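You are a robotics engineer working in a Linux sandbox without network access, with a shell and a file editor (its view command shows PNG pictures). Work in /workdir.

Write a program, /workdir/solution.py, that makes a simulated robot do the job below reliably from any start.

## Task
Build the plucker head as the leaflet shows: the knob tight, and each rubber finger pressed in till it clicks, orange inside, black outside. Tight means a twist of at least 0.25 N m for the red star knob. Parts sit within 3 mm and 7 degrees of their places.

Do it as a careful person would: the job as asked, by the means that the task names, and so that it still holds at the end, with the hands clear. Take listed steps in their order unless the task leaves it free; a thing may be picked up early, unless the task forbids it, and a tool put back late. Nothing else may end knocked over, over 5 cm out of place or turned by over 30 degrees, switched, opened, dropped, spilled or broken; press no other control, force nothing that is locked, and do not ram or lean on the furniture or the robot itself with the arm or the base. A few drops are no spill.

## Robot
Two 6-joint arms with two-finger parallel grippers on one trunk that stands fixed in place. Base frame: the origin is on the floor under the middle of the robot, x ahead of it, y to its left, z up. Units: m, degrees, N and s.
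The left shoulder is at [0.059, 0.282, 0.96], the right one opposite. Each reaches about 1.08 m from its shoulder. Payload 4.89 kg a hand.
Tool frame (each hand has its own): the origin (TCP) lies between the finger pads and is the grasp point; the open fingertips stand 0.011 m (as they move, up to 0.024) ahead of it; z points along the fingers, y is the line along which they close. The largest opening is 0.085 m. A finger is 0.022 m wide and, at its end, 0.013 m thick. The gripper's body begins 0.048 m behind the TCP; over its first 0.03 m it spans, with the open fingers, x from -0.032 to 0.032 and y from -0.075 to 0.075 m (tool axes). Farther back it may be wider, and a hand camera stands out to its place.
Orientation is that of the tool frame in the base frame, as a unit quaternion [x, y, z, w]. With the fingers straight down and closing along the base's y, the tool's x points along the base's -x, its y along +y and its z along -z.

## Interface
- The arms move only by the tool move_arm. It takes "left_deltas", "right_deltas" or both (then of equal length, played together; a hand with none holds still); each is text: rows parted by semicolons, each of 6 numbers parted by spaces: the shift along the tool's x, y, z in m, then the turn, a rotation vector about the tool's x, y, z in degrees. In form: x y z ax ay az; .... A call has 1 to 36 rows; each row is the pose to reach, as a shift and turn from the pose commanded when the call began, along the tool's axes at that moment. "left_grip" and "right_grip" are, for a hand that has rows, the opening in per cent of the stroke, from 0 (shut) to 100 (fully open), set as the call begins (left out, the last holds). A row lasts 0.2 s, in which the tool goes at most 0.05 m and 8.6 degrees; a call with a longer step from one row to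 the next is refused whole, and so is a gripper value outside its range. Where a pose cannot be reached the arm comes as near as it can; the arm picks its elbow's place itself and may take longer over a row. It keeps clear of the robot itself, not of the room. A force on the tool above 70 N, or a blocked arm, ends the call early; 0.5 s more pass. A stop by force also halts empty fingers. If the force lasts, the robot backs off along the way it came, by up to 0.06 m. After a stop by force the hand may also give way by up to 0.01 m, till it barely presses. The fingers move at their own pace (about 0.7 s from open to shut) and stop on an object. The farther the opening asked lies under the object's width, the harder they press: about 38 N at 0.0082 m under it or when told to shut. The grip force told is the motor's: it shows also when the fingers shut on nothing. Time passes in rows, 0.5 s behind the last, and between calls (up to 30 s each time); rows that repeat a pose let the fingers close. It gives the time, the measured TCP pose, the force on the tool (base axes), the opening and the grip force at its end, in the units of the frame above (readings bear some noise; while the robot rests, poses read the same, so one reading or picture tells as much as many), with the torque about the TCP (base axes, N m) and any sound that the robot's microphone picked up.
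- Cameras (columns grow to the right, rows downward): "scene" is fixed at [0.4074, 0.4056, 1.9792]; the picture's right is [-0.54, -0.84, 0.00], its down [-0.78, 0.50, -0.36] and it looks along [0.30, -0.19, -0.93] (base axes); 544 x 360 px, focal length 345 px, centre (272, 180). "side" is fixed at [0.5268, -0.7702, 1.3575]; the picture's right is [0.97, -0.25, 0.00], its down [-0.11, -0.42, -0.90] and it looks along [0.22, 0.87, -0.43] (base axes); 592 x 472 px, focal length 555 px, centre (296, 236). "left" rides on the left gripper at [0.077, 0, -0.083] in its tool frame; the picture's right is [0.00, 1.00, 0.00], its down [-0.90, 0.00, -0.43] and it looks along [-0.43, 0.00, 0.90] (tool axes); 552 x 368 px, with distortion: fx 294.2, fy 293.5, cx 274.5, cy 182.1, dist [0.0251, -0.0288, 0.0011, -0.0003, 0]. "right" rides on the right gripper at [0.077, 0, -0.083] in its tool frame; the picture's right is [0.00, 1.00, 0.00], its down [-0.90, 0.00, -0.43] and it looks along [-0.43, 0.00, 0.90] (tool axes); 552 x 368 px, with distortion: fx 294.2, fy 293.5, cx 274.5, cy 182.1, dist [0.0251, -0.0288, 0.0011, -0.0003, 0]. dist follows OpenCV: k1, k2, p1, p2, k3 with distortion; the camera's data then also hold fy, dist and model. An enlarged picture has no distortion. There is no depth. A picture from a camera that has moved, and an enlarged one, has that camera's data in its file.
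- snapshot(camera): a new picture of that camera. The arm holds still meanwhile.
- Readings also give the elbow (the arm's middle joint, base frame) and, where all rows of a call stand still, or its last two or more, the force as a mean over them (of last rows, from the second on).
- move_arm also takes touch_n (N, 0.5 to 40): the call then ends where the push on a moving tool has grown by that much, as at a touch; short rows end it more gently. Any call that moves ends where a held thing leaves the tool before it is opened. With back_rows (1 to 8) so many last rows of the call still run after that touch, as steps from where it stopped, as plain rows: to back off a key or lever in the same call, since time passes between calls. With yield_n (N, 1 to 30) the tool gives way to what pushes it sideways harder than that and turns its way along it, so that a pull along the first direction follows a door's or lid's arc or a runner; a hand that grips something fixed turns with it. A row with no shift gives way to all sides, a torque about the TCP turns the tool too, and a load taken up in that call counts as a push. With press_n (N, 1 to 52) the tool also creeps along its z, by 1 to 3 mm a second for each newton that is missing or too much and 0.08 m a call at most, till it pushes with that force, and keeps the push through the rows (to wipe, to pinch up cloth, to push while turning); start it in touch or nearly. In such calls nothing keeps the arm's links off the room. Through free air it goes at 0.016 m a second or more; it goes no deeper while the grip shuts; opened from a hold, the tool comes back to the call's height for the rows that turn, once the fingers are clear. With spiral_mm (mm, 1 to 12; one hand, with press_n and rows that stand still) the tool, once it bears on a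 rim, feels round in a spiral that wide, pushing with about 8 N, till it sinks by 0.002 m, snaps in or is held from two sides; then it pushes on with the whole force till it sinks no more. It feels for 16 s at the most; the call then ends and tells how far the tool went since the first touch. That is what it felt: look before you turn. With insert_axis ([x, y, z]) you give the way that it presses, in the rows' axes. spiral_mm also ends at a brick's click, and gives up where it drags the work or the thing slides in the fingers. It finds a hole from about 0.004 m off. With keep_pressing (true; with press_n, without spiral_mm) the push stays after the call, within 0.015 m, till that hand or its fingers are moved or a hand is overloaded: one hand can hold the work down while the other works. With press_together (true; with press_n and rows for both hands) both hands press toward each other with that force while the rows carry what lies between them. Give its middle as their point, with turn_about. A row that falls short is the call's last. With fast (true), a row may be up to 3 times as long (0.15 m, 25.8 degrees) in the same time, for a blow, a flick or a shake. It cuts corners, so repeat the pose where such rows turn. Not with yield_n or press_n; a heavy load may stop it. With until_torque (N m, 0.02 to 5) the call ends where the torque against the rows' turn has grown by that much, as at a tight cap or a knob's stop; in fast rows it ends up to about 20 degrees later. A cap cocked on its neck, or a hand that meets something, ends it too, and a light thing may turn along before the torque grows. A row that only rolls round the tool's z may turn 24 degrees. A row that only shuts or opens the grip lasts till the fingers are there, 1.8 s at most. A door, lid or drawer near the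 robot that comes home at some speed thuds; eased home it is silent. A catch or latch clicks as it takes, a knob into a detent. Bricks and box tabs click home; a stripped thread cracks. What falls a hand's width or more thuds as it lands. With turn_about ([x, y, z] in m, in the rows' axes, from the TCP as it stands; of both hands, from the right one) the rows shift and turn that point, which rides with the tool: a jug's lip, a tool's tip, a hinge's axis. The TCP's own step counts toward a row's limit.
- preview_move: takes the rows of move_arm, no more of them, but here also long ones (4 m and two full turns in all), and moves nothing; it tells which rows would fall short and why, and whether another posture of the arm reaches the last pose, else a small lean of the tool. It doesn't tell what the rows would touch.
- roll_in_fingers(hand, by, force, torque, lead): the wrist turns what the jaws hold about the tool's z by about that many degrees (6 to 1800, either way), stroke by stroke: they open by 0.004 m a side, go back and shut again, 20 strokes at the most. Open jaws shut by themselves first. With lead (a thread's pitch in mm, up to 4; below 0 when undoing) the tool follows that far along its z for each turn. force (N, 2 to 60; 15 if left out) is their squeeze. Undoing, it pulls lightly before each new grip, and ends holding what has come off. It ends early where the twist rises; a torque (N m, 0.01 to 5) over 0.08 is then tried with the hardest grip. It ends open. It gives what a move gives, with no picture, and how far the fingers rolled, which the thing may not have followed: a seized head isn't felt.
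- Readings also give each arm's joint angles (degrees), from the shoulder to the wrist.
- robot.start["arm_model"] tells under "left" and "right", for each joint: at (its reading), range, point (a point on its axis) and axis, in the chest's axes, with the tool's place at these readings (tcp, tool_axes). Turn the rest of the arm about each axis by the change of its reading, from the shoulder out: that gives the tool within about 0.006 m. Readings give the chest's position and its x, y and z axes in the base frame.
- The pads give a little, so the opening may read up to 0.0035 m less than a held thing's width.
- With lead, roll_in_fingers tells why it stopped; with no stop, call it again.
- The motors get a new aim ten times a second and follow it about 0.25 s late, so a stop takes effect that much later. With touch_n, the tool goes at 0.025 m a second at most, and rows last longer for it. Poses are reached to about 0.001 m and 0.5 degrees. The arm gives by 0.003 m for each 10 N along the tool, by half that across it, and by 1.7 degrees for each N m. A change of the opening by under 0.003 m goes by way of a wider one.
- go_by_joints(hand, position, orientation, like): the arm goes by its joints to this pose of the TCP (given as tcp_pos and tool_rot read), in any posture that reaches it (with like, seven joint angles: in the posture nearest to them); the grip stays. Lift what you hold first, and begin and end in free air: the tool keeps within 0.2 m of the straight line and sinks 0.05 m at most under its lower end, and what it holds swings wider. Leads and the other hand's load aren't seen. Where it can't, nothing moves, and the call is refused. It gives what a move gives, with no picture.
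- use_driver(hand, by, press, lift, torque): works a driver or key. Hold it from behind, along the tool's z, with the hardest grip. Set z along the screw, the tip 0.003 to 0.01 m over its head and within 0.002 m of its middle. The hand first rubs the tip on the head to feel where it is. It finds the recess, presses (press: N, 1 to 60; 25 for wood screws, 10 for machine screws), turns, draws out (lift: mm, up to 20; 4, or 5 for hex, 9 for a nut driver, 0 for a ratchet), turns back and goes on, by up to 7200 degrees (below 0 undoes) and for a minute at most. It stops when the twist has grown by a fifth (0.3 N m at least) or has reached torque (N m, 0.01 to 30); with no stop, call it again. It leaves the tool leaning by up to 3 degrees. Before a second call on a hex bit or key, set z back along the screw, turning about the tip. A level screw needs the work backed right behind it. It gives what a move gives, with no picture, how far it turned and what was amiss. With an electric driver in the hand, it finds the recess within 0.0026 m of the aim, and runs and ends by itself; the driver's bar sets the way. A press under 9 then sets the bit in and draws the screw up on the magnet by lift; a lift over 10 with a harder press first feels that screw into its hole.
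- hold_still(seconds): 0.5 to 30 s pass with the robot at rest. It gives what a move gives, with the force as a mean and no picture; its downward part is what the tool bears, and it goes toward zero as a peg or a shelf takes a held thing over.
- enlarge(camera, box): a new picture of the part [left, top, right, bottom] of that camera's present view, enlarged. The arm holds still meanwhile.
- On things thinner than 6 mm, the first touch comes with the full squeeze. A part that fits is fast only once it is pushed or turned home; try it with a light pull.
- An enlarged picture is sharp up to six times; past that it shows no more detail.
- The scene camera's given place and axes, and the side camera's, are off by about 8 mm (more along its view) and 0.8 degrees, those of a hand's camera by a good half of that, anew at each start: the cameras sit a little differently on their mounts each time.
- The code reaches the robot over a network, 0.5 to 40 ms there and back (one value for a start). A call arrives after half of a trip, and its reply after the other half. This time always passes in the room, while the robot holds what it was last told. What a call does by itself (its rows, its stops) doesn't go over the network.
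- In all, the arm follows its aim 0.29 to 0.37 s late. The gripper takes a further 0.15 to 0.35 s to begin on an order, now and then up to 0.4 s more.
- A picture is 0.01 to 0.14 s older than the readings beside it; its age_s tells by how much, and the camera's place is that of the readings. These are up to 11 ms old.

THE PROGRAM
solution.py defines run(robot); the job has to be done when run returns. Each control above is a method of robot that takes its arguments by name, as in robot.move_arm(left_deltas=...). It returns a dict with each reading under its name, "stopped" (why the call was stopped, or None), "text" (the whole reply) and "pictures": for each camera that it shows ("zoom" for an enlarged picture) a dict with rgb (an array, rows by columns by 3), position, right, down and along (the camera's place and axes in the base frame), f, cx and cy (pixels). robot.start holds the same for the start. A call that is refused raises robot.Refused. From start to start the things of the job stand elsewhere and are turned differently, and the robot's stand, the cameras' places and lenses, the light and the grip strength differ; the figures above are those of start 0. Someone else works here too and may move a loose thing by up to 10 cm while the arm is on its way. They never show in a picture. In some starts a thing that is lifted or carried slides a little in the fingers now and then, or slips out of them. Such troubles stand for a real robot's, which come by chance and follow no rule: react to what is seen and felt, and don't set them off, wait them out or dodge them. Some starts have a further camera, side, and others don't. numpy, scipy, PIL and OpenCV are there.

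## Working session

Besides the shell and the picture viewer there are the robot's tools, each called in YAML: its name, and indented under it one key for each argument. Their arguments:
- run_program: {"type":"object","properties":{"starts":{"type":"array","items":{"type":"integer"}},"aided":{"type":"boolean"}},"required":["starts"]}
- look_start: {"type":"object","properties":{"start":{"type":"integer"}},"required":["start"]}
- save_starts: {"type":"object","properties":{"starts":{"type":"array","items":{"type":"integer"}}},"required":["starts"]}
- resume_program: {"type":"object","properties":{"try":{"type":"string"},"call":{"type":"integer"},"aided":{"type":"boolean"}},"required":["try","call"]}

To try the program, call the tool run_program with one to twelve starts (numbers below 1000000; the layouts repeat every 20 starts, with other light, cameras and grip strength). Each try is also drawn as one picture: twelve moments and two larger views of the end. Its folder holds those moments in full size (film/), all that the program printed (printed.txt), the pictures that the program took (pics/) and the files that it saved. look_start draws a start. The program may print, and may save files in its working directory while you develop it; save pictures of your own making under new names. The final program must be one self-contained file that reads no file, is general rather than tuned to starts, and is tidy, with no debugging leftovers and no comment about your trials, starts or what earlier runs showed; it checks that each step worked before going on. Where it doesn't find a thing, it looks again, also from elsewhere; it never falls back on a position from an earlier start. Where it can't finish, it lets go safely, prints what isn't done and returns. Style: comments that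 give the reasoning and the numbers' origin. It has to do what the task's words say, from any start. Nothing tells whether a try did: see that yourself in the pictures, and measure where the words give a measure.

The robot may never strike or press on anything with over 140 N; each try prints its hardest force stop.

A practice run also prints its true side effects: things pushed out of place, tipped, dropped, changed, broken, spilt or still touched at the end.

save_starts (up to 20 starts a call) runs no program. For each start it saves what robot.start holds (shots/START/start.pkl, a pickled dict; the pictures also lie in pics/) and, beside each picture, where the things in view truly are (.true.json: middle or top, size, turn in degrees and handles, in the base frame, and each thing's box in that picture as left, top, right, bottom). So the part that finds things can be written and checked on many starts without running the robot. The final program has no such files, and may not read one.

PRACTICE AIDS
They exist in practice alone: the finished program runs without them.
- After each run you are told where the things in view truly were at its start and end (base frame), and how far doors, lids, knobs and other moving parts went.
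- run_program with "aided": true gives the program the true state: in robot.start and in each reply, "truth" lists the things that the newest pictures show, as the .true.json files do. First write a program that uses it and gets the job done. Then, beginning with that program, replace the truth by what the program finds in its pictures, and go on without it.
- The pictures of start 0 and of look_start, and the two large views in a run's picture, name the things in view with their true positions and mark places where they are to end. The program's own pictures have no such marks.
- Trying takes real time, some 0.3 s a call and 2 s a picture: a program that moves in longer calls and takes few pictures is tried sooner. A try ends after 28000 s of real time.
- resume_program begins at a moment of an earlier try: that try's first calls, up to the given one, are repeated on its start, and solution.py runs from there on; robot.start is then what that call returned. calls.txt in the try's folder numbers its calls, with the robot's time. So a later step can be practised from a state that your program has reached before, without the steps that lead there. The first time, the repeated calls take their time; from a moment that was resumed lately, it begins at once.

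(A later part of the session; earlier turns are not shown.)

```bash
cd /workdir && cat src/c_arm.py
```

```text
# ---------------------------------------------------------------------------------------------
# Arms
# ---------------------------------------------------------------------------------------------
STROKE = 85 * MM
STILL = np.zeros(6)
THREAD_PITCH = 1.25               # mm, of the hub's M8 stud


class Mishap(Exception):
    """A step did not work out; it is begun again after a new look."""


def leaning(pitch):
    """Tool axes with the fingers down, then pitched towards +x, away from the hand's camera."""
    return turn([0, -np.radians(pitch), 0]) @ np.diag([-1.0, 1.0, -1.0])


def balls_of(part):
    """The part as balls (x, y, z, radius), for keeping the hands clear of it."""
    def ring(radius, z, size):
        points = circle(radius * MM, z * MM, max(1, int(6 * radius / size)))[:, :3]
        return np.c_[points, np.full(len(points), size * MM)]

    if part.kind in FINGERS:
        balls = [ring(0, z, max(finger_radius(z * MM) / MM, 8)) for z in np.linspace(7, 89, 14)]
    elif part.kind == "hub":
        base = rectangle(0.0, (73 * MM, 73 * MM), 7 * MM)[:, :3]
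        balls = [np.c_[base, np.full(len(base), 7.5 * MM)], ring(30, 24, 13)]
        balls += [ring(0, z, 12) for z in range(40, 95, 10)]
    elif part.kind == "plate":
        balls = [ring(89, 7, 8), ring(68, 2, 13), ring(45, 2, 13), ring(12, 21, 10)]
    else:
        size = HEIGHT[part.kind] / MM / 2
        balls = [ring(RADIUS[part.kind] / MM - size, size, size)]
    balls = np.vstack(balls)
    return np.c_[part.p + balls[:, :3] @ part.R.T, balls[:, 3]]


def clearance(p, R, opening, balls):
    """The least gap between the hand and the balls, for a list of tool poses."""
    balls = balls[np.linalg.norm(balls[:, :3] - p.mean(0), axis=1) < 0.3]
    gap = np.full(len(p), 0.1)
    if len(balls):
        local = (balls[:, :3] - p[:, None]) @ R
        for low, high in hand_boxes(opening):
            outside = np.maximum(np.maximum(low - local, local - high), 0)
            gap = np.minimum(gap, (np.linalg.norm(outside, axis=-1) - balls[:, 3]).min(1))
    return gap


def hang(R, boxes):
    """How far the boxes' lowest corner lies under the TCP, for tool axes R."""
    return -(R[..., 2, :] @ boxes[:, CORNERS, range(3)].reshape(-1, 3).T).min(-1)


def between(start, end, step, degrees):
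    """Evenly spaced poses after start, up to end."""
    (p0, R0), (p1, R1) = start, end
    vector = Rotation.from_matrix(R0.T @ R1).as_rotvec()
    count = int(max(np.linalg.norm(p1 - p0) / step, np.degrees(np.linalg.norm(vector)) / degrees)) + 1
    return [(p0 + (p1 - p0) * k / count, R0 @ turn(vector * k / count)) for k in range(1, count + 1)]


class Arm:
    """One arm with its hand and camera. held is the part in the jaws, in the tool frame."""

    def __init__(self, robot, side):
        self.robot, self.side = robot, side
        self.sign = 1 if side == "left" else -1
        self.base = np.array(robot.start["chest position"]) + [0.06, 0.42 * self.sign, 0]
        self.held, self.taken_at = None, None
        self.read(robot.start)
        self.camera = robot.start["pictures"][side]
        self.eye = (np.array(self.camera["position"]) - self.p) @ self.R
        self.sight = self.R.T @ np.array([self.camera[key] for key in ("right", "down", "along")]).T
        self.camera_error, self.calibrated = np.zeros(6), False

    def read(self, reply):
        self.reply = reply
        self.p = np.array(reply[self.side + "_tcp_pos"], float)
        self.R = Rotation.from_quat(reply[self.side + "_tool_rot"]).as_matrix()
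        self.opening = reply[self.side + "_opening"]
        self.force = np.array(reply.get(self.side + "_mean force", reply[self.side + "_wrist_force"]), float)

    def posture(self, p, R):
        """For tool poses: the span from shoulder to wrist (0.817 when stretched), the wrist's roll,
        and the sine of the tool's angle out of the arm's plane (the wrist is singular at 1).

        From the arm model: the last wrist joint is 0.242 behind the TCP and 0.1 from the one
        before it, and the arm's plane passes 0.134 beside the base axis."""
        z = R[..., 2]
        wrist = p - 0.242 * z - self.base
        heading = np.degrees(np.arctan2(wrist[..., 1], wrist[..., 0]) + self.sign * np.arcsin(
            np.minimum(0.134 / np.hypot(wrist[..., 0], wrist[..., 1]), 1)))
        ahead, across = bearings(heading), bearings(heading + 90)
        link = unit(np.cross(z, across))
        wrist = wrist - 0.1 * link
        roll = np.arctan2((np.cross(R[..., 0], link) * z).sum(-1), -(link * R[..., 0]).sum(-1))
        return np.hypot((wrist * ahead).sum(-1), wrist[..., 2]), np.degrees(roll), np.abs((z * across).sum(-1))

    def strain(self, p, R):
        """A cost for tool poses: small for easy ones, infinite for those out of reach."""
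        span, roll, sideways = self.posture(p, R)
        cost = (np.maximum(span - 0.78, 0) / 0.012) ** 2 + (roll / 60) ** 2
        return np.where((span < 0.805) & (np.abs(roll) < 150) & (sideways < 0.9), cost, np.inf)

    def heading(self, p):
        return np.degrees(np.arctan2(p[1] - self.base[1], p[0] - self.base[0]))

    def load(self):
        """The held part in the base frame."""
        return Part(self.held.kind, self.p + self.R @ self.held.p, self.R @ self.held.R)

    def take(self, part):
        self.held = Part(part.kind, (part.p - self.p) @ self.R, self.R.T @ part.R)

    def hang(self, R):
        """How far the hand, or what it holds, reaches under the TCP."""
        depth = hang(R, hand_boxes(0))
        if self.held is not None:
            balls = balls_of(self.held)
            depth = np.maximum(depth, (balls[:, 3] - R[..., 2, :] @ balls[:, :3].T).max(-1))
        return depth

    def call(self, rows, opening=None, **options):
        """One move_arm call. Returns whether it was stopped; a lost part is a mishap."""
        options[self.side + "_deltas"] = "; ".join(" ".join(f"{value:.5f}" for value in row) for row in rows)
        if opening is not None:
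            options[self.side + "_grip"] = float(np.clip(100 * opening / STROKE, 0, 100))
        self.read(self.robot.move_arm(**options))
        trace(self, len(rows), {k: v for k, v in options.items() if "deltas" not in k})  #DEV
        if self.held is not None and (self.opening < 8 * MM or "left the" in str(self.reply["stopped"])):
            kind, self.held = self.held.kind, None
            raise Mishap(f"the {kind} part left the {self.side} hand")
        return bool(self.reply["stopped"])

    def set_jaws(self, opening):
        if opening:
            self.held = None
        self.call([STILL], opening)

    def move(self, *poses, opening=None, step=45 * MM, touch=None):
        """Straight lines through the poses. With touch (N), returns whether a touch ended the move."""
        path = []
        for pose in poses:
            path += between(path[-1] if path else (self.p, self.R), pose, step, 8.2)
        path.append(path[-1])           # a still row, so that the next picture is taken at rest
        options = dict(touch_n=touch) if touch else {}
        for first in range(0, len(path), 36):
            # Rows count from the commanded pose, which the reading matches to 1 mm and 0.5 degrees.
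            # A later call therefore begins by repeating the last pose, to take up that difference.
            rows = [np.r_[(p - self.p) @ self.R, Rotation.from_matrix(self.R.T @ R).as_rotvec(degrees=True)]
                    for p, R in path[first:first + 36]]
            if np.linalg.norm(rows[0][:3]) > 49 * MM or np.linalg.norm(rows[0][3:]) > 8.5:
                return self.move(*path[first:], opening=opening, step=step, touch=touch)
            if self.call(rows, opening, **options):
                if touch:
                    return True
                raise Mishap(f"the {self.side} arm was stopped: {self.reply['stopped']}")
        return False

    def settle(self, p, R, opening=None):
        """Goes to the pose, and once more if the first move ended off it."""
        for _ in range(2):
            self.move((p, R), opening=opening)
            if np.linalg.norm(self.p - p) < 0.9 * MM and Rotation.from_matrix(self.R.T @ R).magnitude() < 0.009:
                return
        if np.linalg.norm(self.p - p) > 4 * MM:
            raise Mishap(f"the {self.side} arm does not reach its aim")

    def travel(self, p, R, ceiling, opening=None):
        """Up, across with everything over the ceiling height, and down to the pose."""
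        stops = [(self.p, self.R), (p, R)]
        if abs(self.posture(p, R)[1] - self.posture(self.p, self.R)[1]) > 120:      # turn by way of zero roll
            middle = (self.p + p) / 2
            stops.insert(1, (middle, about_z(self.heading(middle)) @ leaning(20)))

        def raised(pose):
            return pose[0] + UP * max(0, ceiling + self.hang(pose[1]) - pose[0][2]), pose[1]

        stops = [raised(pose) for pose in stops]
        path = [pose for leg in zip(stops, stops[1:]) for pose in between(*leg, 42 * MM, 8)]
        if stops[0][0][2] > self.p[2] + 1 * MM:
            self.move(stops[0])         # the jaws keep their width till they are clear
        self.move(*map(raised, path), opening=opening)
        if np.linalg.norm(self.p - p) > 5 * MM:
            self.move((p, R))

    def look(self, target=None, radius=None):
        """A picture of a ball round the target, or of all that the camera sees."""
        height, width = self.camera["rgb"].shape[:2]
        half, middle = np.array([width, height]) / 2, np.array([width, height]) / 2
        if target is not None:
            seen = ((target - self.p) @ self.R - self.eye) @ self.sight
            half = half * np.clip(radius / seen[2] * self.camera["f"] / half[1], 1 / 6, 1)
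            middle = np.clip(seen[:2] / seen[2] * self.camera["f"] + [self.camera["cx"], self.camera["cy"]],
                             half, 2 * middle - half)
        box = [int(round(value)) for value in np.r_[middle - half, middle + half]]
        picture = self.robot.enlarge(camera=self.side, box=box)["pictures"]["zoom"]
        view = View(picture, self.p, self.R, self.opening, self.camera_error)
        keep(view, self, picture)  #DEV
        return view

    def look_from(self, target, radius, distance, slant, bearing, ceiling):
        """Looks at the target with about that slant from the vertical and that bearing from the arm's
        own heading; flatter, straighter or from farther off as far as reach and ceiling demand."""
        own_slant = angle_between(self.sight[:, 2], UP)
        choices = []
        for flatter in range(0, 75 - slant, 5):
            for straighter in (0, 0.25, 0.5, 0.75, 1):
                R = about_z(self.heading(target) + bearing * (1 - straighter)) @ leaning(slant + flatter - own_slant)
                farther = np.arange(0, 0.35, 0.02)
                p = target - (self.sight[:, 2] * (distance + farther[:, None]) + self.eye) @ R.T
                good = np.isfinite(self.strain(p, R)) & (self.posture(p, R)[0] < 0.795) \
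                    & (p[:, 2] - self.hang(R) > ceiling)
                if good.any():
                    k = good.argmax()
                    choices.append((flatter / 10 + straighter * abs(bearing) / 20 + farther[k] / 0.05, p[k], R))
        if not choices:
            raise Mishap(f"the {self.side} camera cannot be brought to bear")
        _, p, R = min(choices, key=lambda choice: choice[0])
        self.travel(p, R, ceiling, None if self.held else STROKE)
        return self.look(target, radius) if radius else self.look()

    def measure_load(self):
        """Finds where the held part now sits in the jaws; returns whether its outline was seen."""
        part = self.load()
        view = self.look(part.middle, RADIUS.get(part.kind, 45 * MM) + 15 * MM)
        # The pads fix it along their closing line; it may have slid or swung between them.
        tries = []
        for span, slack in ((3 * MM, (2, 0.7, 2, 2, 4, 4)), (9 * MM, (6, 1, 8, 3, 12, 12))):
            guess = part.copy()
            tries.append((fit(guess, [view], span, slack, frame=self.R), guess))
            if tries[-1][0] > 0.75:
                break
        share, guess = max(tries, key=lambda pair: pair[0])
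        note("in hand", part.kind, np.round([t[0] for t in tries], 2), (guess.p - part.p) @ self.R * 1e3, np.degrees(Rotation.from_matrix(guess.R @ part.R.T).as_rotvec() @ self.R))  #DEV
        show(view, [guess])  #DEV
        if share > 0.45:
            self.take(guess)
        return share > 0.45

    def feel_in(self, newtons, millimetres):
        """Presses the held part straight down, feeling for its seat in a spiral."""
        self.call([STILL] * 3, press_n=newtons, spiral_mm=millimetres, insert_axis=(-UP @ self.R).round(4).tolist())

    def roll(self, degrees, torque):
        """Turns the knob between the jaws along its thread; returns why that stopped."""
        self.read(self.robot.roll_in_fingers(hand=self.side, by=degrees, force=20, torque=torque, lead=THREAD_PITCH))
        trace(self, 0, "roll")  #DEV
        return self.reply["stopped"] or ""

    def heard(self, *sounds):
        return any(line.startswith("heard") and sound in line
                   for line in self.reply["text"].splitlines() for sound in sounds)
```

```bash
cd /workdir && sed -n 1,330p src/d_job.py
```

```text
# ---------------------------------------------------------------------------------------------
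# The job
# ---------------------------------------------------------------------------------------------
# Per part: its width in the jaws, the height on it where the pads bear, and how far their tips go
# beyond that. The tips stay 2.5 mm or more over whatever the part rests on.
GRIPS = dict(ring=(54, 6, 3), plate=(42, 22, 5), washer=(36, 4.5, 2), knob=(43, 14, 6.5),
             orange=(19, 82, 14), black=(19, 82, 14))
GRIPS = {kind: np.array(values) * MM for kind, values in GRIPS.items()}
SHANK_WIDTH = 22 * MM
SPARE = 15 * MM                   # the jaws come down this much wider than the part
PLATE_WEIGHT = 3.6                # N; the other parts weigh less than the force readings' noise
# Per part, over the hub's underside: where its hole meets the first close fit, and its seat.
STACK = dict(ring=(47 * MM, 35.5 * MM), plate=(75 * MM, 48.5 * MM), washer=(101.5 * MM, 78.5 * MM),
             knob=(101.5 * MM, 95 * MM))
KNOB_HOME = 88 * MM               # the knob's underside when it is screwed down on the washer
KNOB_TORQUE = 0.4                 # N m: well over the 0.25 that counts as tight
STUB = 12 * MM                    # how deep a finger goes into the plate
PITCHES = np.arange(0, 46, 7.5)   # leans of the hand on an upright finger: a leaning hand reaches farther
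SPINS = np.array([about_z(yaw) for yaw in np.arange(0, 360, 7.5)])
UPRIGHT = 12                      # degrees; a finger that tilts more would have toppled
RELAY = 25                        # the cost of standing a finger down for the other arm
NOTHING = np.zeros((0, 4))


def holds(part, pitches):
    """Tool poses that hold the part by its top, for every pitch and every spin about its axis."""
    width, height, beyond = GRIPS[part.kind]
    R = np.array([part.R @ SPINS @ leaning(pitch) for pitch in pitches]).reshape(-1, 3, 3)
    return part.at(height) - R[..., 2] * (fingertip(width) - beyond), R


def shank_holds(finger):
    """Tool poses that hold a lying finger across its shank and leave its top free, with their costs."""
    level = unit(np.cross(UP, finger.axis))
    poses = []
    for closing in (level, -level):
        for tip_over in (-30, -15, 0, 15, 30):           # about the finger's axis
            y = turn(finger.axis * np.radians(tip_over)) @ closing
            square = unit(np.cross(y, finger.axis))
            for lean in (-30, -20, -10, 0, 10, 20, 30):  # about the closing line
                z = turn(y * np.radians(lean)) @ square * -np.sign(square[2])
                R = np.array([np.cross(y, z), y, z]).T
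                for height in (30, 38):
                    p = finger.at(height * MM) - z * (fingertip(SHANK_WIDTH) - 8 * MM)
                    # Backed off as far as the open jaws need to clear the bench.
                    short = max(0, TABLE + 2 * MM + hang(R, hand_boxes(SHANK_WIDTH + SPARE)[:2]) - p[2]) / -z[2]
                    if short < 4 * MM:
                        poses.append((p - z * short, R, (tip_over / 10) ** 2 + (lean / 20) ** 2 + (height - 30) / 16))
    return tuple(np.array(column) for column in zip(*poses))


class Job:
    """What is known of the bench, and the steps of the leaflet."""

    def __init__(self, robot):
        self.robot = robot
        self.left, self.right = self.arms = Arm(robot, "left"), Arm(robot, "right")
        self.views, self.surveys = [], 0      # pictures of the last survey; none once they are out of date
        self.parts = {}                       # hub, ring, plate, washer and knob, wherever they are
        self.mounted = []
        self.fingers, self.seated = [], []    # loose ones, and those in the plate
        self.tray_rim = NOTHING
        self.misses = []                      # tool poses at which a grasp has failed

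    # ---- moving about ------------------------------------------------------------------------
    @property
    def ceiling(self):
        """A height 13 mm over everything on the job's part of the bench."""
        return max([TABLE + 0.11] + [finger.p[2] + HEIGHT[finger.kind] for finger in self.seated]) + 13 * MM

    def park(self, arm):
        p = np.array([0.45, 0.55 * arm.sign, TABLE + 0.31])
        if np.linalg.norm(arm.p - p) > 0.03:
            arm.travel(p, leaning(0), self.ceiling)

    def other(self, arm):
        return self.right if arm is self.left else self.left

    def look_from(self, arm, target, radius, distance, *sides):
        """One picture from each side, given as (slant, bearing)."""
        self.park(self.other(arm))
        return [arm.look_from(target, radius, distance, *side, self.ceiling) for side in sides]

    def nearest_arm(self, p):
        return min((arm for arm in self.arms if arm.calibrated or arm is self.left),
                   key=lambda arm: np.linalg.norm(p - arm.base))

    # ---- finding things ----------------------------------------------------------------------
    def survey(self, arms):
        """Six wide pictures per arm, along its half of the bench; from other places each time."""
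        self.views = []
        for arm in sorted(arms, key=lambda arm: abs(arm.p[1])):
            stations = np.linspace(0.62, -0.04, 6) if arm is self.left else np.linspace(-0.5, 0.08, 6)
            if abs(arm.p[1] - stations[0]) > abs(arm.p[1] - stations[-1]):
                stations = stations[::-1]
            for k, y in enumerate(stations):
                x, slant = (0.86, 25) if (k + self.surveys) % 2 else (0.77, 38)
                target = np.array([x, y + 0.03 * (self.surveys % 3 - 1), TABLE])
                self.views += self.look_from(arm, target, None, 0.42, (slant, round(-0.5 * arm.heading(target))))
        self.surveys += 1

    def calibrate(self, arm, plate, known):
        """Fits the arm's camera mount, and the plate's pose unless it is known, to the plate's holes."""
        views = self.look_from(arm, plate.middle, 0.115, 0.26, (25, 55), (15, 0), (25, -55), (55, 0))
        before = arm.camera_error.copy()
        for seen in candidates("plate", views[1:2], plate.p[2], 2):
            if known:
                arm.camera_error[:3] += (plate.p - seen.p) @ views[1].tool
                seen = plate.copy()
            slack = (0.2, 0.2, 0.2, 0.05, 0.05, 0.1) if known else (8, 8, 8, 2, 2, 3)
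            share = fit(seen, views, 8 * MM, slack, error=arm.camera_error)
            note("calibrate", arm.side, share, seen, arm.camera_error[:3] * 1e3, np.degrees(arm.camera_error[3:]))  #DEV
            [show(view, [seen]) for view in views]  #DEV
            if share > 0.75:
                arm.calibrated = True
                return seen
            arm.camera_error[:] = before
        return None

    def make_ready(self, arm):
        """The right camera is calibrated on the plate as the left one has measured it."""
        if not arm.calibrated:
            self.inspect(self.parts["plate"], self.left)
            if not self.calibrate(arm, self.parts["plate"], known=True):
                raise Mishap(f"the {arm.side} camera could not be calibrated")

    def inspect(self, part, arm=None):
        """Refines a part's pose from close by; returns the share of its outline that was seen."""
        arm = arm or self.nearest_arm(part.p)
        guesses = [part.copy()]
        if part.kind == "hub":
            views = self.look_from(arm, part.at(0.025), 0.11, 0.28, (45, -45), (15, 0), (45, 35))
            slack = 6, 6, 4, 0.05, 0.05, 3
        elif part.kind in FINGERS:      # either end may be the foot
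            views = self.look_from(arm, part.middle, 0.08, 0.28, (35, -45), (20, 0), (35, 45))
            guesses = [Part(part.kind, part.middle - way * back * MM, swing(UP, way))
                       for way in (part.axis, -part.axis) for back in (48, 41, 55)]
            slack = 6, 6, 6, 8, 8, 8
        else:
            views = self.look_from(arm, part.middle, RADIUS[part.kind] + 0.02, 0.24, (45, 25), (20, -15))
            if part.kind == "knob":     # its lobes may have turned
                guesses += [Part("knob", part.p, part.R @ about_z(yaw)) for yaw in (15, 30, 45)]
            slack = 6, 6, 6, 8, 8, 15
        shares = [fit(guess, views, 6 * MM, slack) for guess in guesses]
        best = guesses[np.argmax(shares)]
        part.share = fit(best, views, 2 * MM, slack)
        part.p, part.R = best.p, best.R
        note(np.round(shares, 2))  #DEV
        note("inspect", part, round(part.share, 2))  #DEV
        [show(view, [part]) for view in views]  #DEV
        return part.share

    def find(self, kind):
        """Finds the hub or a flat part, on the bench or fallen on the hub; surveys again if need be."""
        floors = [TABLE + height * MM for height in ((2,) if kind == "hub" else (2, 16, 36, 62, 80))]
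        for attempt in range(3):
            if attempt:
                self.survey(self.arms if self.left.calibrated else [self.left])
            for floor in floors:
                for part in candidates(kind, self.views, floor, 3):
                    if not self.left.calibrated:        # the plate is sought first, for this purpose
                        part = self.calibrate(self.left, part, known=False)
                        found = part is not None
                    else:
                        slack = (6, 6, 6, 0.05, 0.05, 3) if kind == "hub" else (6, 6, 8, 6, 6, 15)
                        rough = fit(part, self.views, 6 * MM, slack)
                        note("rough", part, round(rough, 2))  #DEV
                        found = rough > 0.5 and self.inspect(part) > (0.55 if kind == "hub" else 0.65)
                    if found:
                        return part
        raise Mishap(f"the {kind} is nowhere to be seen")

    def find_tray_rim(self):
        """The green tray's rim stands 9 mm over the bench, in the way of jaws that take a flat part."""
        sums = sum(view.flatten(np.dstack([view.clear * view.likeness("tray"), view.clear]), GRID, TABLE + 7 * MM)
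                   for view in self.views)
        green = cv2.morphologyEx(np.uint8(sums[..., 0] > 0.5 * sums[..., 1] + 0.2), cv2.MORPH_OPEN, np.ones((3, 3)))
        outlines = cv2.findContours(green, cv2.RETR_EXTERNAL, cv2.CHAIN_APPROX_NONE)[0]
        if outlines:
            middle, size, angle = cv2.minAreaRect(max(outlines, key=cv2.contourArea))
            rim = rectangle(0.0, np.array(size) * GRID.cell / 2 - 3 * MM, 0)[:, :3] @ about_z(90 - angle).T
            self.tray_rim = np.c_[GRID.point(*middle[::-1], TABLE + 4.5 * MM) + rim, np.full(len(rim), 4.5 * MM)]
            note("tray", GRID.point(*middle[::-1], 0) * 1e3, np.array(size) * 2.5, angle)  #DEV

    def take_stock(self):
        """Finds whatever is still loose, unless the last survey still holds."""
        if self.views:
            return
        self.survey([arm for arm in self.arms if arm.calibrated or arm is self.left])
        for kind in ("plate", "hub", "ring", "washer", "knob"):
            if kind not in self.mounted:
                self.parts[kind] = self.find(kind)
        self.mounted = self.mounted or ["hub"]          # the leaflet's step 1: it is bolted down already
        self.find_tray_rim()
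        found = sorted(find_fingers(self.views, [self.parts["hub"]] + self.seated), key=lambda f: -f.share)
        # Shadows and the leaflet's drawings pass for fingers now and then, but with less of their outline.
        self.fingers = []
        for colour in FINGERS:
            missing = len(HOLES[colour][1]) - sum(finger.kind == colour for finger in self.seated)
            self.fingers += [f for f in found if f.kind == colour and ("knob" in self.mounted or f.share > 0.6)][:missing]
        note("fingers", *["\n      %s %.2f %s" % (f, f.share, f in self.fingers) for f in found])  #DEV
        [show(view, self.fingers) for view in self.views]  #DEV

    # ---- choosing how to hold ----------------------------------------------------------------
    def obstacles(self, without=None, more=()):
        things = list(self.parts.values()) + self.fingers + self.seated + list(more)
        return np.vstack([self.tray_rim] + [balls_of(thing) for thing in things if thing is not without])

    def costs(self, arm, p, R, width, balls, rise):
        """For tool poses: a cost for reach, there and that much higher, and for nearness to things."""
        cost = np.maximum(arm.strain(p, R), arm.strain(p + rise * UP, R))
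        boxes = hand_boxes(width + SPARE)
        cost[p[:, 2] - hang(R, boxes[6:]) < TABLE + 0.028] = np.inf                 # the rack is 18 mm high
        cost += (np.maximum(TABLE + 2 * MM - p[:, 2] + hang(R, boxes[:2]), 0) / MM) ** 2
        for missed_p, missed_R in self.misses:
            cost += 8 * (np.linalg.norm(p - missed_p, axis=1) < 0.02) * (np.abs(R[..., 1] @ missed_R[:, 1]) > 0.94)
        good = np.isfinite(cost)
        if good.any():
            gap = clearance(p[good], R[good], width + SPARE, balls)
            cost[good] += (np.maximum(10 * MM - gap, 0) / (3 * MM)) ** 2 + 30 * (gap < 0.5 * MM)
        return cost

    def top_costs(self, arm, part, balls):
        """The poses that hold the part by its top, and their costs, by pitch and spin."""
        pitches = PITCHES if part.kind in FINGERS else PITCHES[:2]
        p, R = holds(part, pitches)
        cost = self.costs(arm, p, R, GRIPS[part.kind][0], balls, self.ceiling - part.p[2])
        cost = cost.reshape(len(pitches), -1) + (pitches[:, None] / (20 if part.kind in FINGERS else 3)) ** 2 / 2
        return p.reshape(*cost.shape, 3), R.reshape(*cost.shape, 3, 3), cost

    def top_grasp(self, arm, part, pitch):
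        p, R, cost = self.top_costs(arm, part, self.obstacles(without=part))
        best = pitch, cost[pitch].argmin()
        return cost[best], p[best], R[best]

    def shank_grasp(self, arm, finger, more=()):
        p, R, cost = shank_holds(finger)
        cost = cost + self.costs(arm, p, R, SHANK_WIDTH, self.obstacles(finger, more), self.ceiling - TABLE)
        return cost.min(), p[cost.argmin()], R[cost.argmin()]

    def deliveries(self, arm, goal):
        """The tool poses that put the held part at the goal, one for each spin that the goal allows."""
        if goal.kind == "plate":        # the square drive leaves four ways
            R = goal.R @ SPINS[::len(SPINS) // 4] @ arm.held.R.T
        else:
            x = unit(np.cross([0, 1, 0], arm.held.axis))
            R = SPINS @ np.array([-x, np.cross(arm.held.axis, -x), arm.held.axis])
        return goal.p - R @ arm.held.p, R

    def delivery_costs(self, arm, goal):
        # The stack lies under the jaws' tips by the way that its parts are held.
        balls = np.vstack([NOTHING, *map(balls_of, self.fingers)]) if goal.kind in STACK else self.obstacles()
        return self.costs(arm, *self.deliveries(arm, goal), GRIPS[goal.kind][0], balls, self.ceiling - goal.p[2])

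    # ---- picking up and setting down ---------------------------------------------------------
    def pick(self, arm, part, grasp, width):
        """Takes the part with the grasp (cost, position, axes), after a last look from just over it."""
        cost, p, R = grasp
        if not np.isfinite(cost):
            raise Mishap(f"the {part.kind} part is out of reach")
        self.park(self.other(arm))
        standing = part.kind in FINGERS and part.tilt < UPRIGHT
        above = max(part.at(HEIGHT[part.kind])[2], part.middle[2] + 0.03) + 12 * MM
        arm.travel(np.r_[p[:2], above + hang(R, hand_boxes(width + SPARE)[:2])], R, self.ceiling, width + SPARE)
        view, before = arm.look(part.middle, RADIUS.get(part.kind, 45 * MM) + 15 * MM), part.copy()
        share = fit(part, [view], 5 * MM, (4, 4, 1, 0.5, 0.5, 0.5) if standing else (3, 3, 1, 2, 2, 3))
        note("last look", arm.side, part, round(share, 2), (part.middle - before.middle) * 1e3, "cost", round(cost, 1))  #DEV
        show(view, [part])  #DEV
        if share < 0.5:
            raise Mishap(f"the {part.kind} part is not where it was seen")
        spin = part.R @ before.R.T
        p, R = part.p + spin @ (p - before.p), spin @ R
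        self.misses.append((p, R))      # till the grasp has proved itself
        arm.settle(np.r_[p[:2], arm.p[2]], R)
        if arm.move((p, R), step=8 * MM, touch=6) and arm.p[2] > p[2] + 3.5 * MM:
            raise Mishap(f"the jaws met something beside the {part.kind} part")
        arm.set_jaws(0)
        if not -4 * MM < arm.opening - width < 1.5 * MM:
            raise Mishap(f"the jaws did not close on the {part.kind} part alone")
        arm.take(part)
        arm.held.p[1] -= arm.held.at(GRIPS[part.kind][1] if width != SHANK_WIDTH else 30 * MM)[1]   # now centred
        arm.taken_at = arm.p, arm.R
        self.parts.pop(part.kind, None)
        self.fingers = [finger for finger in self.fingers if finger is not part]
        # 18 mm up frees a finger from the rack, and leaves room to draw it from under the plate's rim.
        lifted = arm.p + 18 * MM * UP
        arm.move((lifted, R), (lifted, R), step=10 * MM)
        if -arm.force[2] > PLATE_WEIGHT * (part.kind == "plate") + 2.5:
            arm.move((p, R), step=10 * MM)
            arm.held = None
            raise Mishap(f"something came up with the {part.kind} part")
        self.misses.pop()
        if "plate" in self.mounted and part.p[2] < self.parts["plate"].p[2] - 0.02:
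            balls = balls_of(part)
            out = (balls[:, :3] - self.parts["plate"].p) * [1, 1, 0]
            under = np.max(RADIUS["plate"] + 8 * MM + balls[:, 3] - np.linalg.norm(out, axis=1))
            if under > 0:
                arm.move((lifted + unit(out.mean(0)) * under, R), step=10 * MM)

    def hover(self, arm, goal, height, spin):
        """Brings the held part to that height over its goal, allowing for how it now sits in the jaws."""
        p, R = self.deliveries(arm, goal)
        arm.settle(p[spin] + height * UP, R[spin])

    def carry(self, arm, goal):
        """Carries the held part to the ceiling over its goal and measures it there; returns the spin."""
        cost = self.delivery_costs(arm, goal)
        spin = cost.argmin()
        note("delivery", arm.side, goal, "cost", round(cost[spin], 1), "spin", spin)  #DEV
        if not np.isfinite(cost[spin]):
            raise Mishap(f"the {arm.side} arm cannot reach the place of the {goal.kind} part")
        p, R = self.deliveries(arm, goal)
        arm.travel(p[spin] + (self.ceiling - goal.p[2]) * UP, R[spin], self.ceiling)
        arm.measure_load()
        self.hover(arm, goal, self.ceiling - goal.p[2] - 5 * MM, spin)
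        return spin

    def lower(self, arm, goal):
        """Lowers the held part till it touches; returns how far over the goal it then is."""
        arm.move((arm.p + (goal.p[2] - 2 * MM - arm.load().p[2]) * UP, arm.R), step=4 * MM, touch=3)
        return arm.load().p[2] - goal.p[2]

    def release(self, arm):
        arm.set_jaws(arm.opening + 12 * MM)
        arm.move((np.r_[arm.p[:2], max(arm.p[2], self.ceiling + arm.hang(arm.R))], arm.R))

    def stand(self, arm, next_arm):
        """Stands the held finger on a free place beside the hub, where next_arm can take it."""
        hub, balls = self.parts["hub"].p, self.obstacles()
        # From the bench's front edge to the leaflet, and from the rack's end into the tray.
```

```bash
cd /workdir && sed -n '331,$p' src/d_job.py; cat src/z_dev.py; cat build.py
```

```text
        spots = [Part(arm.held.kind, (x, hub[1] + y, TABLE))
                 for x in np.arange(0.66, 0.86, 0.03) for y in np.arange(-0.06, 0.3, 0.03)]
        spots = [spot for spot in spots if np.linalg.norm(spot.p - hub) > 0.14
                 and np.min(np.linalg.norm((balls[:, :3] - spot.p)[:, :2], axis=1) - balls[:, 3]) > 0.025]
        costs = [self.delivery_costs(arm, spot).min() + self.top_costs(next_arm, spot, balls)[2].min()
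                 + 10 * np.linalg.norm(spot.p - hub) for spot in spots]
        for k in np.argsort(costs)[:4]:
            self.hover(arm, spots[k], 15 * MM, self.carry(arm, spots[k]))
            if self.lower(arm, spots[k]) < 6 * MM:      # the tray's floor is 4 mm thick
                finger = Part(arm.held.kind, arm.load().p)
                finger.share = 1.0
                self.release(arm)
                self.fingers.append(finger)
                return finger
        raise Mishap("there is no free place for the finger")

    def let_go(self, arm):
        """Frees the hand: a finger that is held by its top is stood up, anything else is put back."""
        if arm.held is not None and arm.taken_at is None:
            self.stand(arm, arm)
            return
        if arm.held is not None:
            p, R = arm.taken_at
            arm.travel(p + 0.03 * UP, R, self.ceiling)
            arm.move((p, R), step=8 * MM, touch=4)
        self.release(arm)

    # ---- steps 2 to 5: the stack on the hub --------------------------------------------------
    def seat_of(self, kind):
        hub = self.parts["hub"]
        return Part(kind, hub.at(STACK[kind][1]), hub.R)

    def is_seated(self, part):
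        off = part.p - self.seat_of(part.kind).p
        low = KNOB_HOME - STACK["knob"][1] if part.kind == "knob" else 0
        return np.hypot(*off[:2]) < 3 * MM and low - 2.5 * MM < off[2] < 2.5 * MM and part.tilt < 6

    def clear_way(self):
        """Moves aside the fingers that stand where the plate is to come down."""
        for finger in list(self.fingers):
            gap = np.linalg.norm((finger.middle - self.parts["hub"].p)[:2]) - RADIUS["plate"] - 11 * MM
            if gap < 6 * MM and finger.tilt < UPRIGHT:
                self.fetch(self.left, finger, self.top_costs(self.left, finger, self.obstacles(finger))[2].min(1).argmin())
                self.stand(self.left, self.left)

    def mount(self, kind):
        self.take_stock()
        part, goal = self.parts[kind], self.seat_of(kind)
        if not self.is_seated(part):
            if kind == "plate":
                self.clear_way()
            options = [(self.top_grasp(arm, part, pitch)[0] + self.top_costs(arm, goal, NOTHING)[2][pitch].min()
                        + 10 * (not arm.calibrated), arm, pitch) for arm in self.arms for pitch in (0, 1)]
            _, arm, pitch = min(options, key=lambda option: option[0])
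            self.make_ready(arm)
            self.pick(arm, part, self.top_grasp(arm, part, pitch), GRIPS[kind][0])
            spin = self.carry(arm, goal)
            for radius in (3, 5):
                self.hover(arm, goal, STACK[kind][0] - STACK[kind][1] + 4 * MM, spin)
                if self.lower(arm, goal) > 1.5 * MM:
                    arm.feel_in(10, radius)
                note("fed", arm.load(), (arm.load().p - goal.p) * 1e3)  #DEV
                if arm.load().p[2] < goal.p[2] + 3.5 * MM:
                    break
                arm.move((arm.p + 4 * MM * UP, arm.R))
                arm.measure_load()
            else:
                raise Mishap(f"the {kind} does not go onto the hub")
            part = arm.load()
            self.release(arm)
            if self.inspect(part, arm) < 0.6 or not self.is_seated(part):
                raise Mishap(f"the {kind} is not on its seat")
        self.parts[kind] = part
        if kind == "knob":
            self.tighten(part)
            self.views = []             # the fingers have yet to be surveyed with both cameras
        self.mounted.append(kind)

    def tighten(self, knob):
        """Screws the knob down till the wrist feels the torque, and sees that it has come home."""
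        p, R = holds(Part("knob", knob.p), [0])
        arm = min(self.arms, key=lambda arm: arm.strain(p, R).min() + 10 * (not arm.calibrated))
        best = arm.strain(p, R).argmin()
        self.park(self.other(arm))
        arm.travel(p[best] + 0.02 * UP, R[best], self.ceiling, GRIPS["knob"][0] + SPARE)
        arm.settle(p[best], R[best])
        # Six turns bring it down; a call rolls about half of that before its time is up.
        tight = any("torque asked for" in arm.roll(1800, KNOB_TORQUE) for _ in range(6))
        self.release(arm)
        knob.p[2] = self.parts["hub"].p[2] + KNOB_HOME
        if not tight or self.inspect(knob, arm) < 0.6 or knob.p[2] > self.parts["hub"].p[2] + KNOB_HOME + 2.5 * MM:
            raise Mishap("the knob is not down and tight")

    # ---- steps 6 and 7: the fingers ----------------------------------------------------------
    def free_holes(self, colour):
        plate = self.parts["plate"]
        holes = [Part(colour, plate.at(HEIGHT["plate"] - STUB) + plate.R @ middle) for middle in hole_middles(colour)]
        return [hole for hole in holes if all(np.linalg.norm(hole.p - finger.p) > 0.01 for finger in self.seated)]

    def hand_over(self, giver, taker, pitch):
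        """Passes a finger that is held by its shank to the other hand, which takes it by its top."""
        giver.move((np.r_[giver.p[:2], self.ceiling + giver.hang(giver.R)], giver.R))
        giver.measure_load()
        hub, width = self.parts["hub"].p, GRIPS[giver.held.kind][0]
        corners = hand_boxes(SHANK_WIDTH)[:, CORNERS, range(3)].reshape(-1, 3)
        options = []
        for x, y in ((hub[0] - 0.08, -0.05), (0.66, 0.0)):      # over the bench if both arms reach there
            for rise in (35, 50, 65, 80):
                for bearing in (60, 90, 120):
                    axis = np.cos(np.radians(rise)) * bearings(bearing * taker.sign) + np.sin(np.radians(rise)) * UP
                    middle = np.array([x, y, self.ceiling + 0.085])
                    finger = Part(giver.held.kind, middle - axis * 0.045, swing(UP, axis))
                    R = finger.R @ SPINS @ giver.held.R.T
                    p = finger.p - R @ giver.held.p
                    giving = giver.strain(p, R) + 99 * (p[:, 2] - giver.hang(R) < self.ceiling)
                    q, Q = holds(finger, [pitch])
                    taking = np.maximum(taker.strain(q, Q), taker.strain(q + axis * 0.06, Q))
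                    # Each hand is to come from its own side, which keeps the wrists apart.
                    giving += 20 * np.maximum(0.3 + R[:, 1, 2] * giver.sign, 0)
                    k = giving.argmin()
                    balls = np.c_[p[k] + corners @ R[k].T, np.zeros(len(corners))]
                    taking += (np.maximum(25 * MM - clearance(q, Q, width + SPARE, balls), 0) / (5 * MM)) ** 2
                    j = taking.argmin()
                    options.append((giving[k] + taking[j] + 3 * (y == 0), p[k], R[k], (q[j] - p[k]) @ R[k], R[k].T @ Q[j]))
        cost, p, R, grip_p, grip_R = min(options, key=lambda option: option[0])
        note("handover cost", round(cost, 1), p, R[:, 2], R @ giver.held.axis)  #DEV
        if not np.isfinite(cost):
            raise Mishap("the hands cannot meet")
        giver.travel(p, R, self.ceiling)
        before = giver.held
        giver.measure_load()
        spin = giver.held.R @ before.R.T            # the planned hold follows any slide of the finger
        q, Q = giver.p + giver.R @ (giver.held.p + spin @ (grip_p - before.p)), giver.R @ spin @ grip_R
        finger = giver.load()
        taker.travel(q + finger.axis * 0.06, Q, self.ceiling, width + SPARE)
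        taker.settle(q + finger.axis * 0.04, Q)
        show(taker.look(finger.middle, 0.07), [finger])  #DEV
        if not taker.move((q, Q), step=8 * MM, touch=6):
            taker.set_jaws(0)
        if abs(taker.opening - width) > 4 * MM:
            taker.set_jaws(width + SPARE)
            taker.move((q + finger.axis * 0.06, Q))
            self.park(taker)
            raise Mishap("the second hand missed the finger")
        taker.take(finger)
        giver.set_jaws(SHANK_WIDTH + 20 * MM)
        giver.move((giver.p - giver.R[:, 2] * 0.08, giver.R))
        self.park(giver)

    def fetch(self, arm, finger, pitch):
        """Gets the finger into the arm's hand, held by its top with the pitch of that number."""
        if finger.tilt < UPRIGHT:
            self.pick(arm, finger, self.top_grasp(arm, finger, pitch), GRIPS[finger.kind][0])
        else:
            giver = self.other(arm)
            self.pick(giver, finger, self.shank_grasp(giver, finger), SHANK_WIDTH)
            self.hand_over(giver, arm, PITCHES[pitch])
        arm.taken_at = None

    def fetch_costs(self, finger, holes):
        """By arm and pitch: the cost of fetching the finger once the holes are full."""
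        if finger.tilt < UPRIGHT:
            return np.array([self.top_costs(arm, finger, self.obstacles(finger, holes))[2].min(1) for arm in self.arms])
        return np.array([self.shank_grasp(self.other(arm), finger, holes)[0] + (PITCHES / 20) ** 2 for arm in self.arms])

    def choose(self, colour):
        """The next finger of that colour, its hole, the arm that inserts it, that hand's pitch, and the
        other hand's pitch if that has to bring the finger within reach first.

        Fingers are shared out over the holes at the least total cost, rated as if all other holes
        were full. The pair that would then be hardest goes first, while there is still room."""
        holes = self.free_holes(colour)
        fingers = [finger for finger in self.fingers if finger.kind == colour]
        placing = np.array([[self.top_costs(arm, hole, self.obstacles(hole, holes))[2].min(1) for arm in self.arms]
                            for hole in holes])
        direct = np.array([self.fetch_costs(finger, holes) for finger in fingers])
        relayed = direct[:, ::-1].min(2, keepdims=True) + RELAY
        total = np.minimum(np.minimum(direct, relayed)[:, None] + placing, 500)      # finger, hole, arm, pitch
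        least = total.min((2, 3))
        pairs = list(zip(*optimize.linear_sum_assignment(least)))
        note("pairs", [(int(f), int(h), round(float(least[f, h]), 1)) for f, h in pairs])  #DEV
        f, h = max(pairs, key=lambda pair: least[pair] * (least[pair] < 500))
        arm, pitch = np.unravel_index(total[f, h].argmin(), total[f, h].shape)
        first_pitch = direct[f, 1 - arm].argmin() if relayed[f, arm, 0] < direct[f, arm, pitch] else None
        return fingers[f], holes[h], self.arms[arm], pitch, first_pitch

    def insert(self, arm, hole):
        spin = self.carry(arm, hole)
        for newtons, radius in ((20, 3), (26, 5), (32, 7)):
            self.hover(arm, hole, STUB + 8 * MM, spin)
            arm.measure_load()
            self.hover(arm, hole, STUB + 4 * MM, spin)
            arm.feel_in(newtons, radius)
            note("fed", arm.load(), (arm.load().p - hole.p) * 1e3)  #DEV
            if arm.heard("snap", "click"):
                self.seated.append(hole)
                return self.release(arm)
        raise Mishap(f"the {hole.kind} finger does not click in")

    def fit_finger(self, colour):
        self.make_ready(self.right)
        self.take_stock()
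        # A lying finger is measured closely for its grasp, a doubtful one to see whether it is one.
        for finger in list(self.fingers):
            if finger.kind == colour and not finger.inspected and (finger.share < 0.7 or finger.tilt > UPRIGHT):
                finger.inspected = True
                if self.inspect(finger) < 0.6:
                    self.fingers.remove(finger)
        if not any(finger.kind == colour for finger in self.fingers):
            raise Mishap(f"no {colour} finger is to be seen")
        finger, hole, arm, pitch, first_pitch = self.choose(colour)
        note("CHOICE", finger, "->", hole, arm.side, PITCHES[pitch], first_pitch)  #DEV
        if first_pitch is not None:
            self.fetch(self.other(arm), finger, first_pitch)
            finger = self.stand(self.other(arm), arm)
        self.fetch(arm, finger, pitch)
        self.insert(arm, hole)

    # ---- the whole ---------------------------------------------------------------------------
    def retry(self, step, *arguments, tries=5):
        for attempt in range(tries):
            try:
                if attempt:
                    self.views = []
                    for arm in self.arms:
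                        self.let_go(arm)
                return step(*arguments)
            except Mishap as mishap:
                print(mishap)
                note("MISHAP", mishap)  #DEV
        raise Mishap("gave up")

    def build(self):
        for kind in STACK:
            self.retry(self.mount, kind)
        for colour in FINGERS:
            while self.free_holes(colour):
                self.retry(self.fit_finger, colour)


def run(robot):
    job = Job(robot)
    DEV["job"] = job  #DEV
    try:
        job.build()
    except Mishap as mishap:
        print("not done:", mishap)
    finally:  #DEV
        finish()  #DEV
    for arm in job.arms:
        job.park(arm)
#DEVBEGIN
import pickle as _pickle, time as _time
from PIL import Image as _Image
DEV = dict(n=0, t=0.0, pics=[])
np.set_printoptions(precision=2, suppress=True, linewidth=200)
Part.__repr__ = lambda s: "%s %s tilt %.1f yaw %.1f" % (s.kind, np.round(s.p * 1e3, 1), s.tilt, np.degrees(np.arctan2(s.R[1, 0], s.R[0, 0]) if s.tilt < 20 else np.arctan2(s.axis[1], s.axis[0])))
def note(*a):
    open("log.txt", "a").write("%6.1f " % DEV["t"] + " ".join(("%.2f" % x) if isinstance(x, float) else str(x) for x in a) + "\n")
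def trace(arm, n, options):
    r = arm.reply; DEV["t"] = r["time_s"]; DEV["n"] += 1
    extra = [l for l in r["text"].split("\n") if l and not l.startswith(("left_", "right_", "time_s", "chest ")) and "joints allow" not in l]
    open("log.txt", "a").write("%6.1f    . %s n=%d %s p=%s F=%s T=%s o=%.1f %s %s\n" % (r["time_s"], arm.side[0], n, options or "", np.round(arm.p * 1e3, 1), np.round(arm.force, 1), r[arm.side + "_torque"], arm.opening * 1e3, r["stopped"] or "", extra or ""))
def keep(view, arm, picture):
    view.index = len(DEV["pics"])
    DEV["pics"].append((arm.side, {k: v for k, v in picture.items() if k != "rgb"}, arm.p, arm.R, arm.opening, arm.camera_error.copy(), arm.held and (arm.held.kind, arm.held.p.copy(), arm.held.R.copy()), DEV["t"]))
def show(v, parts):
    im = (255 * (v.rgb / 255) ** 0.75 * (0.7 + 0.3 * v.clear[..., None])).astype(np.uint8).copy()
    for p in parts:
        P, N, d = v.edges(p, 0.0016)
        for u, x in zip(v.project(P), d):
            cv2.circle(im, tuple(np.rint(u * 16).astype(int)), 16, (0, 255, 0) if abs(x) < 0.0008 else (255, 0, 255), -1, cv2.LINE_AA, 4)
    _Image.fromarray(im).save("v%03d_%04d.jpg" % (v.index, DEV["t"]), quality=85)
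def finish():
    _pickle.dump(DEV["pics"], open("views.pkl", "wb"))
#DEVEND
import glob,sys,re
final=len(sys.argv)>1 and sys.argv[1]=='final'
s=''.join(open(f).read() for f in sorted(glob.glob('/workdir/src/[a-z]_*.py')))
if final:
    s=re.sub(r'#DEVBEGIN.*?#DEVEND\n','',s,flags=re.S)
    s=''.join(l for l in s.splitlines(True) if not l.rstrip().endswith('#DEV'))
compile(s,'solution.py','exec');open('/workdir/solution.py','w').write(s);print(len(s.splitlines()),'lines')
```

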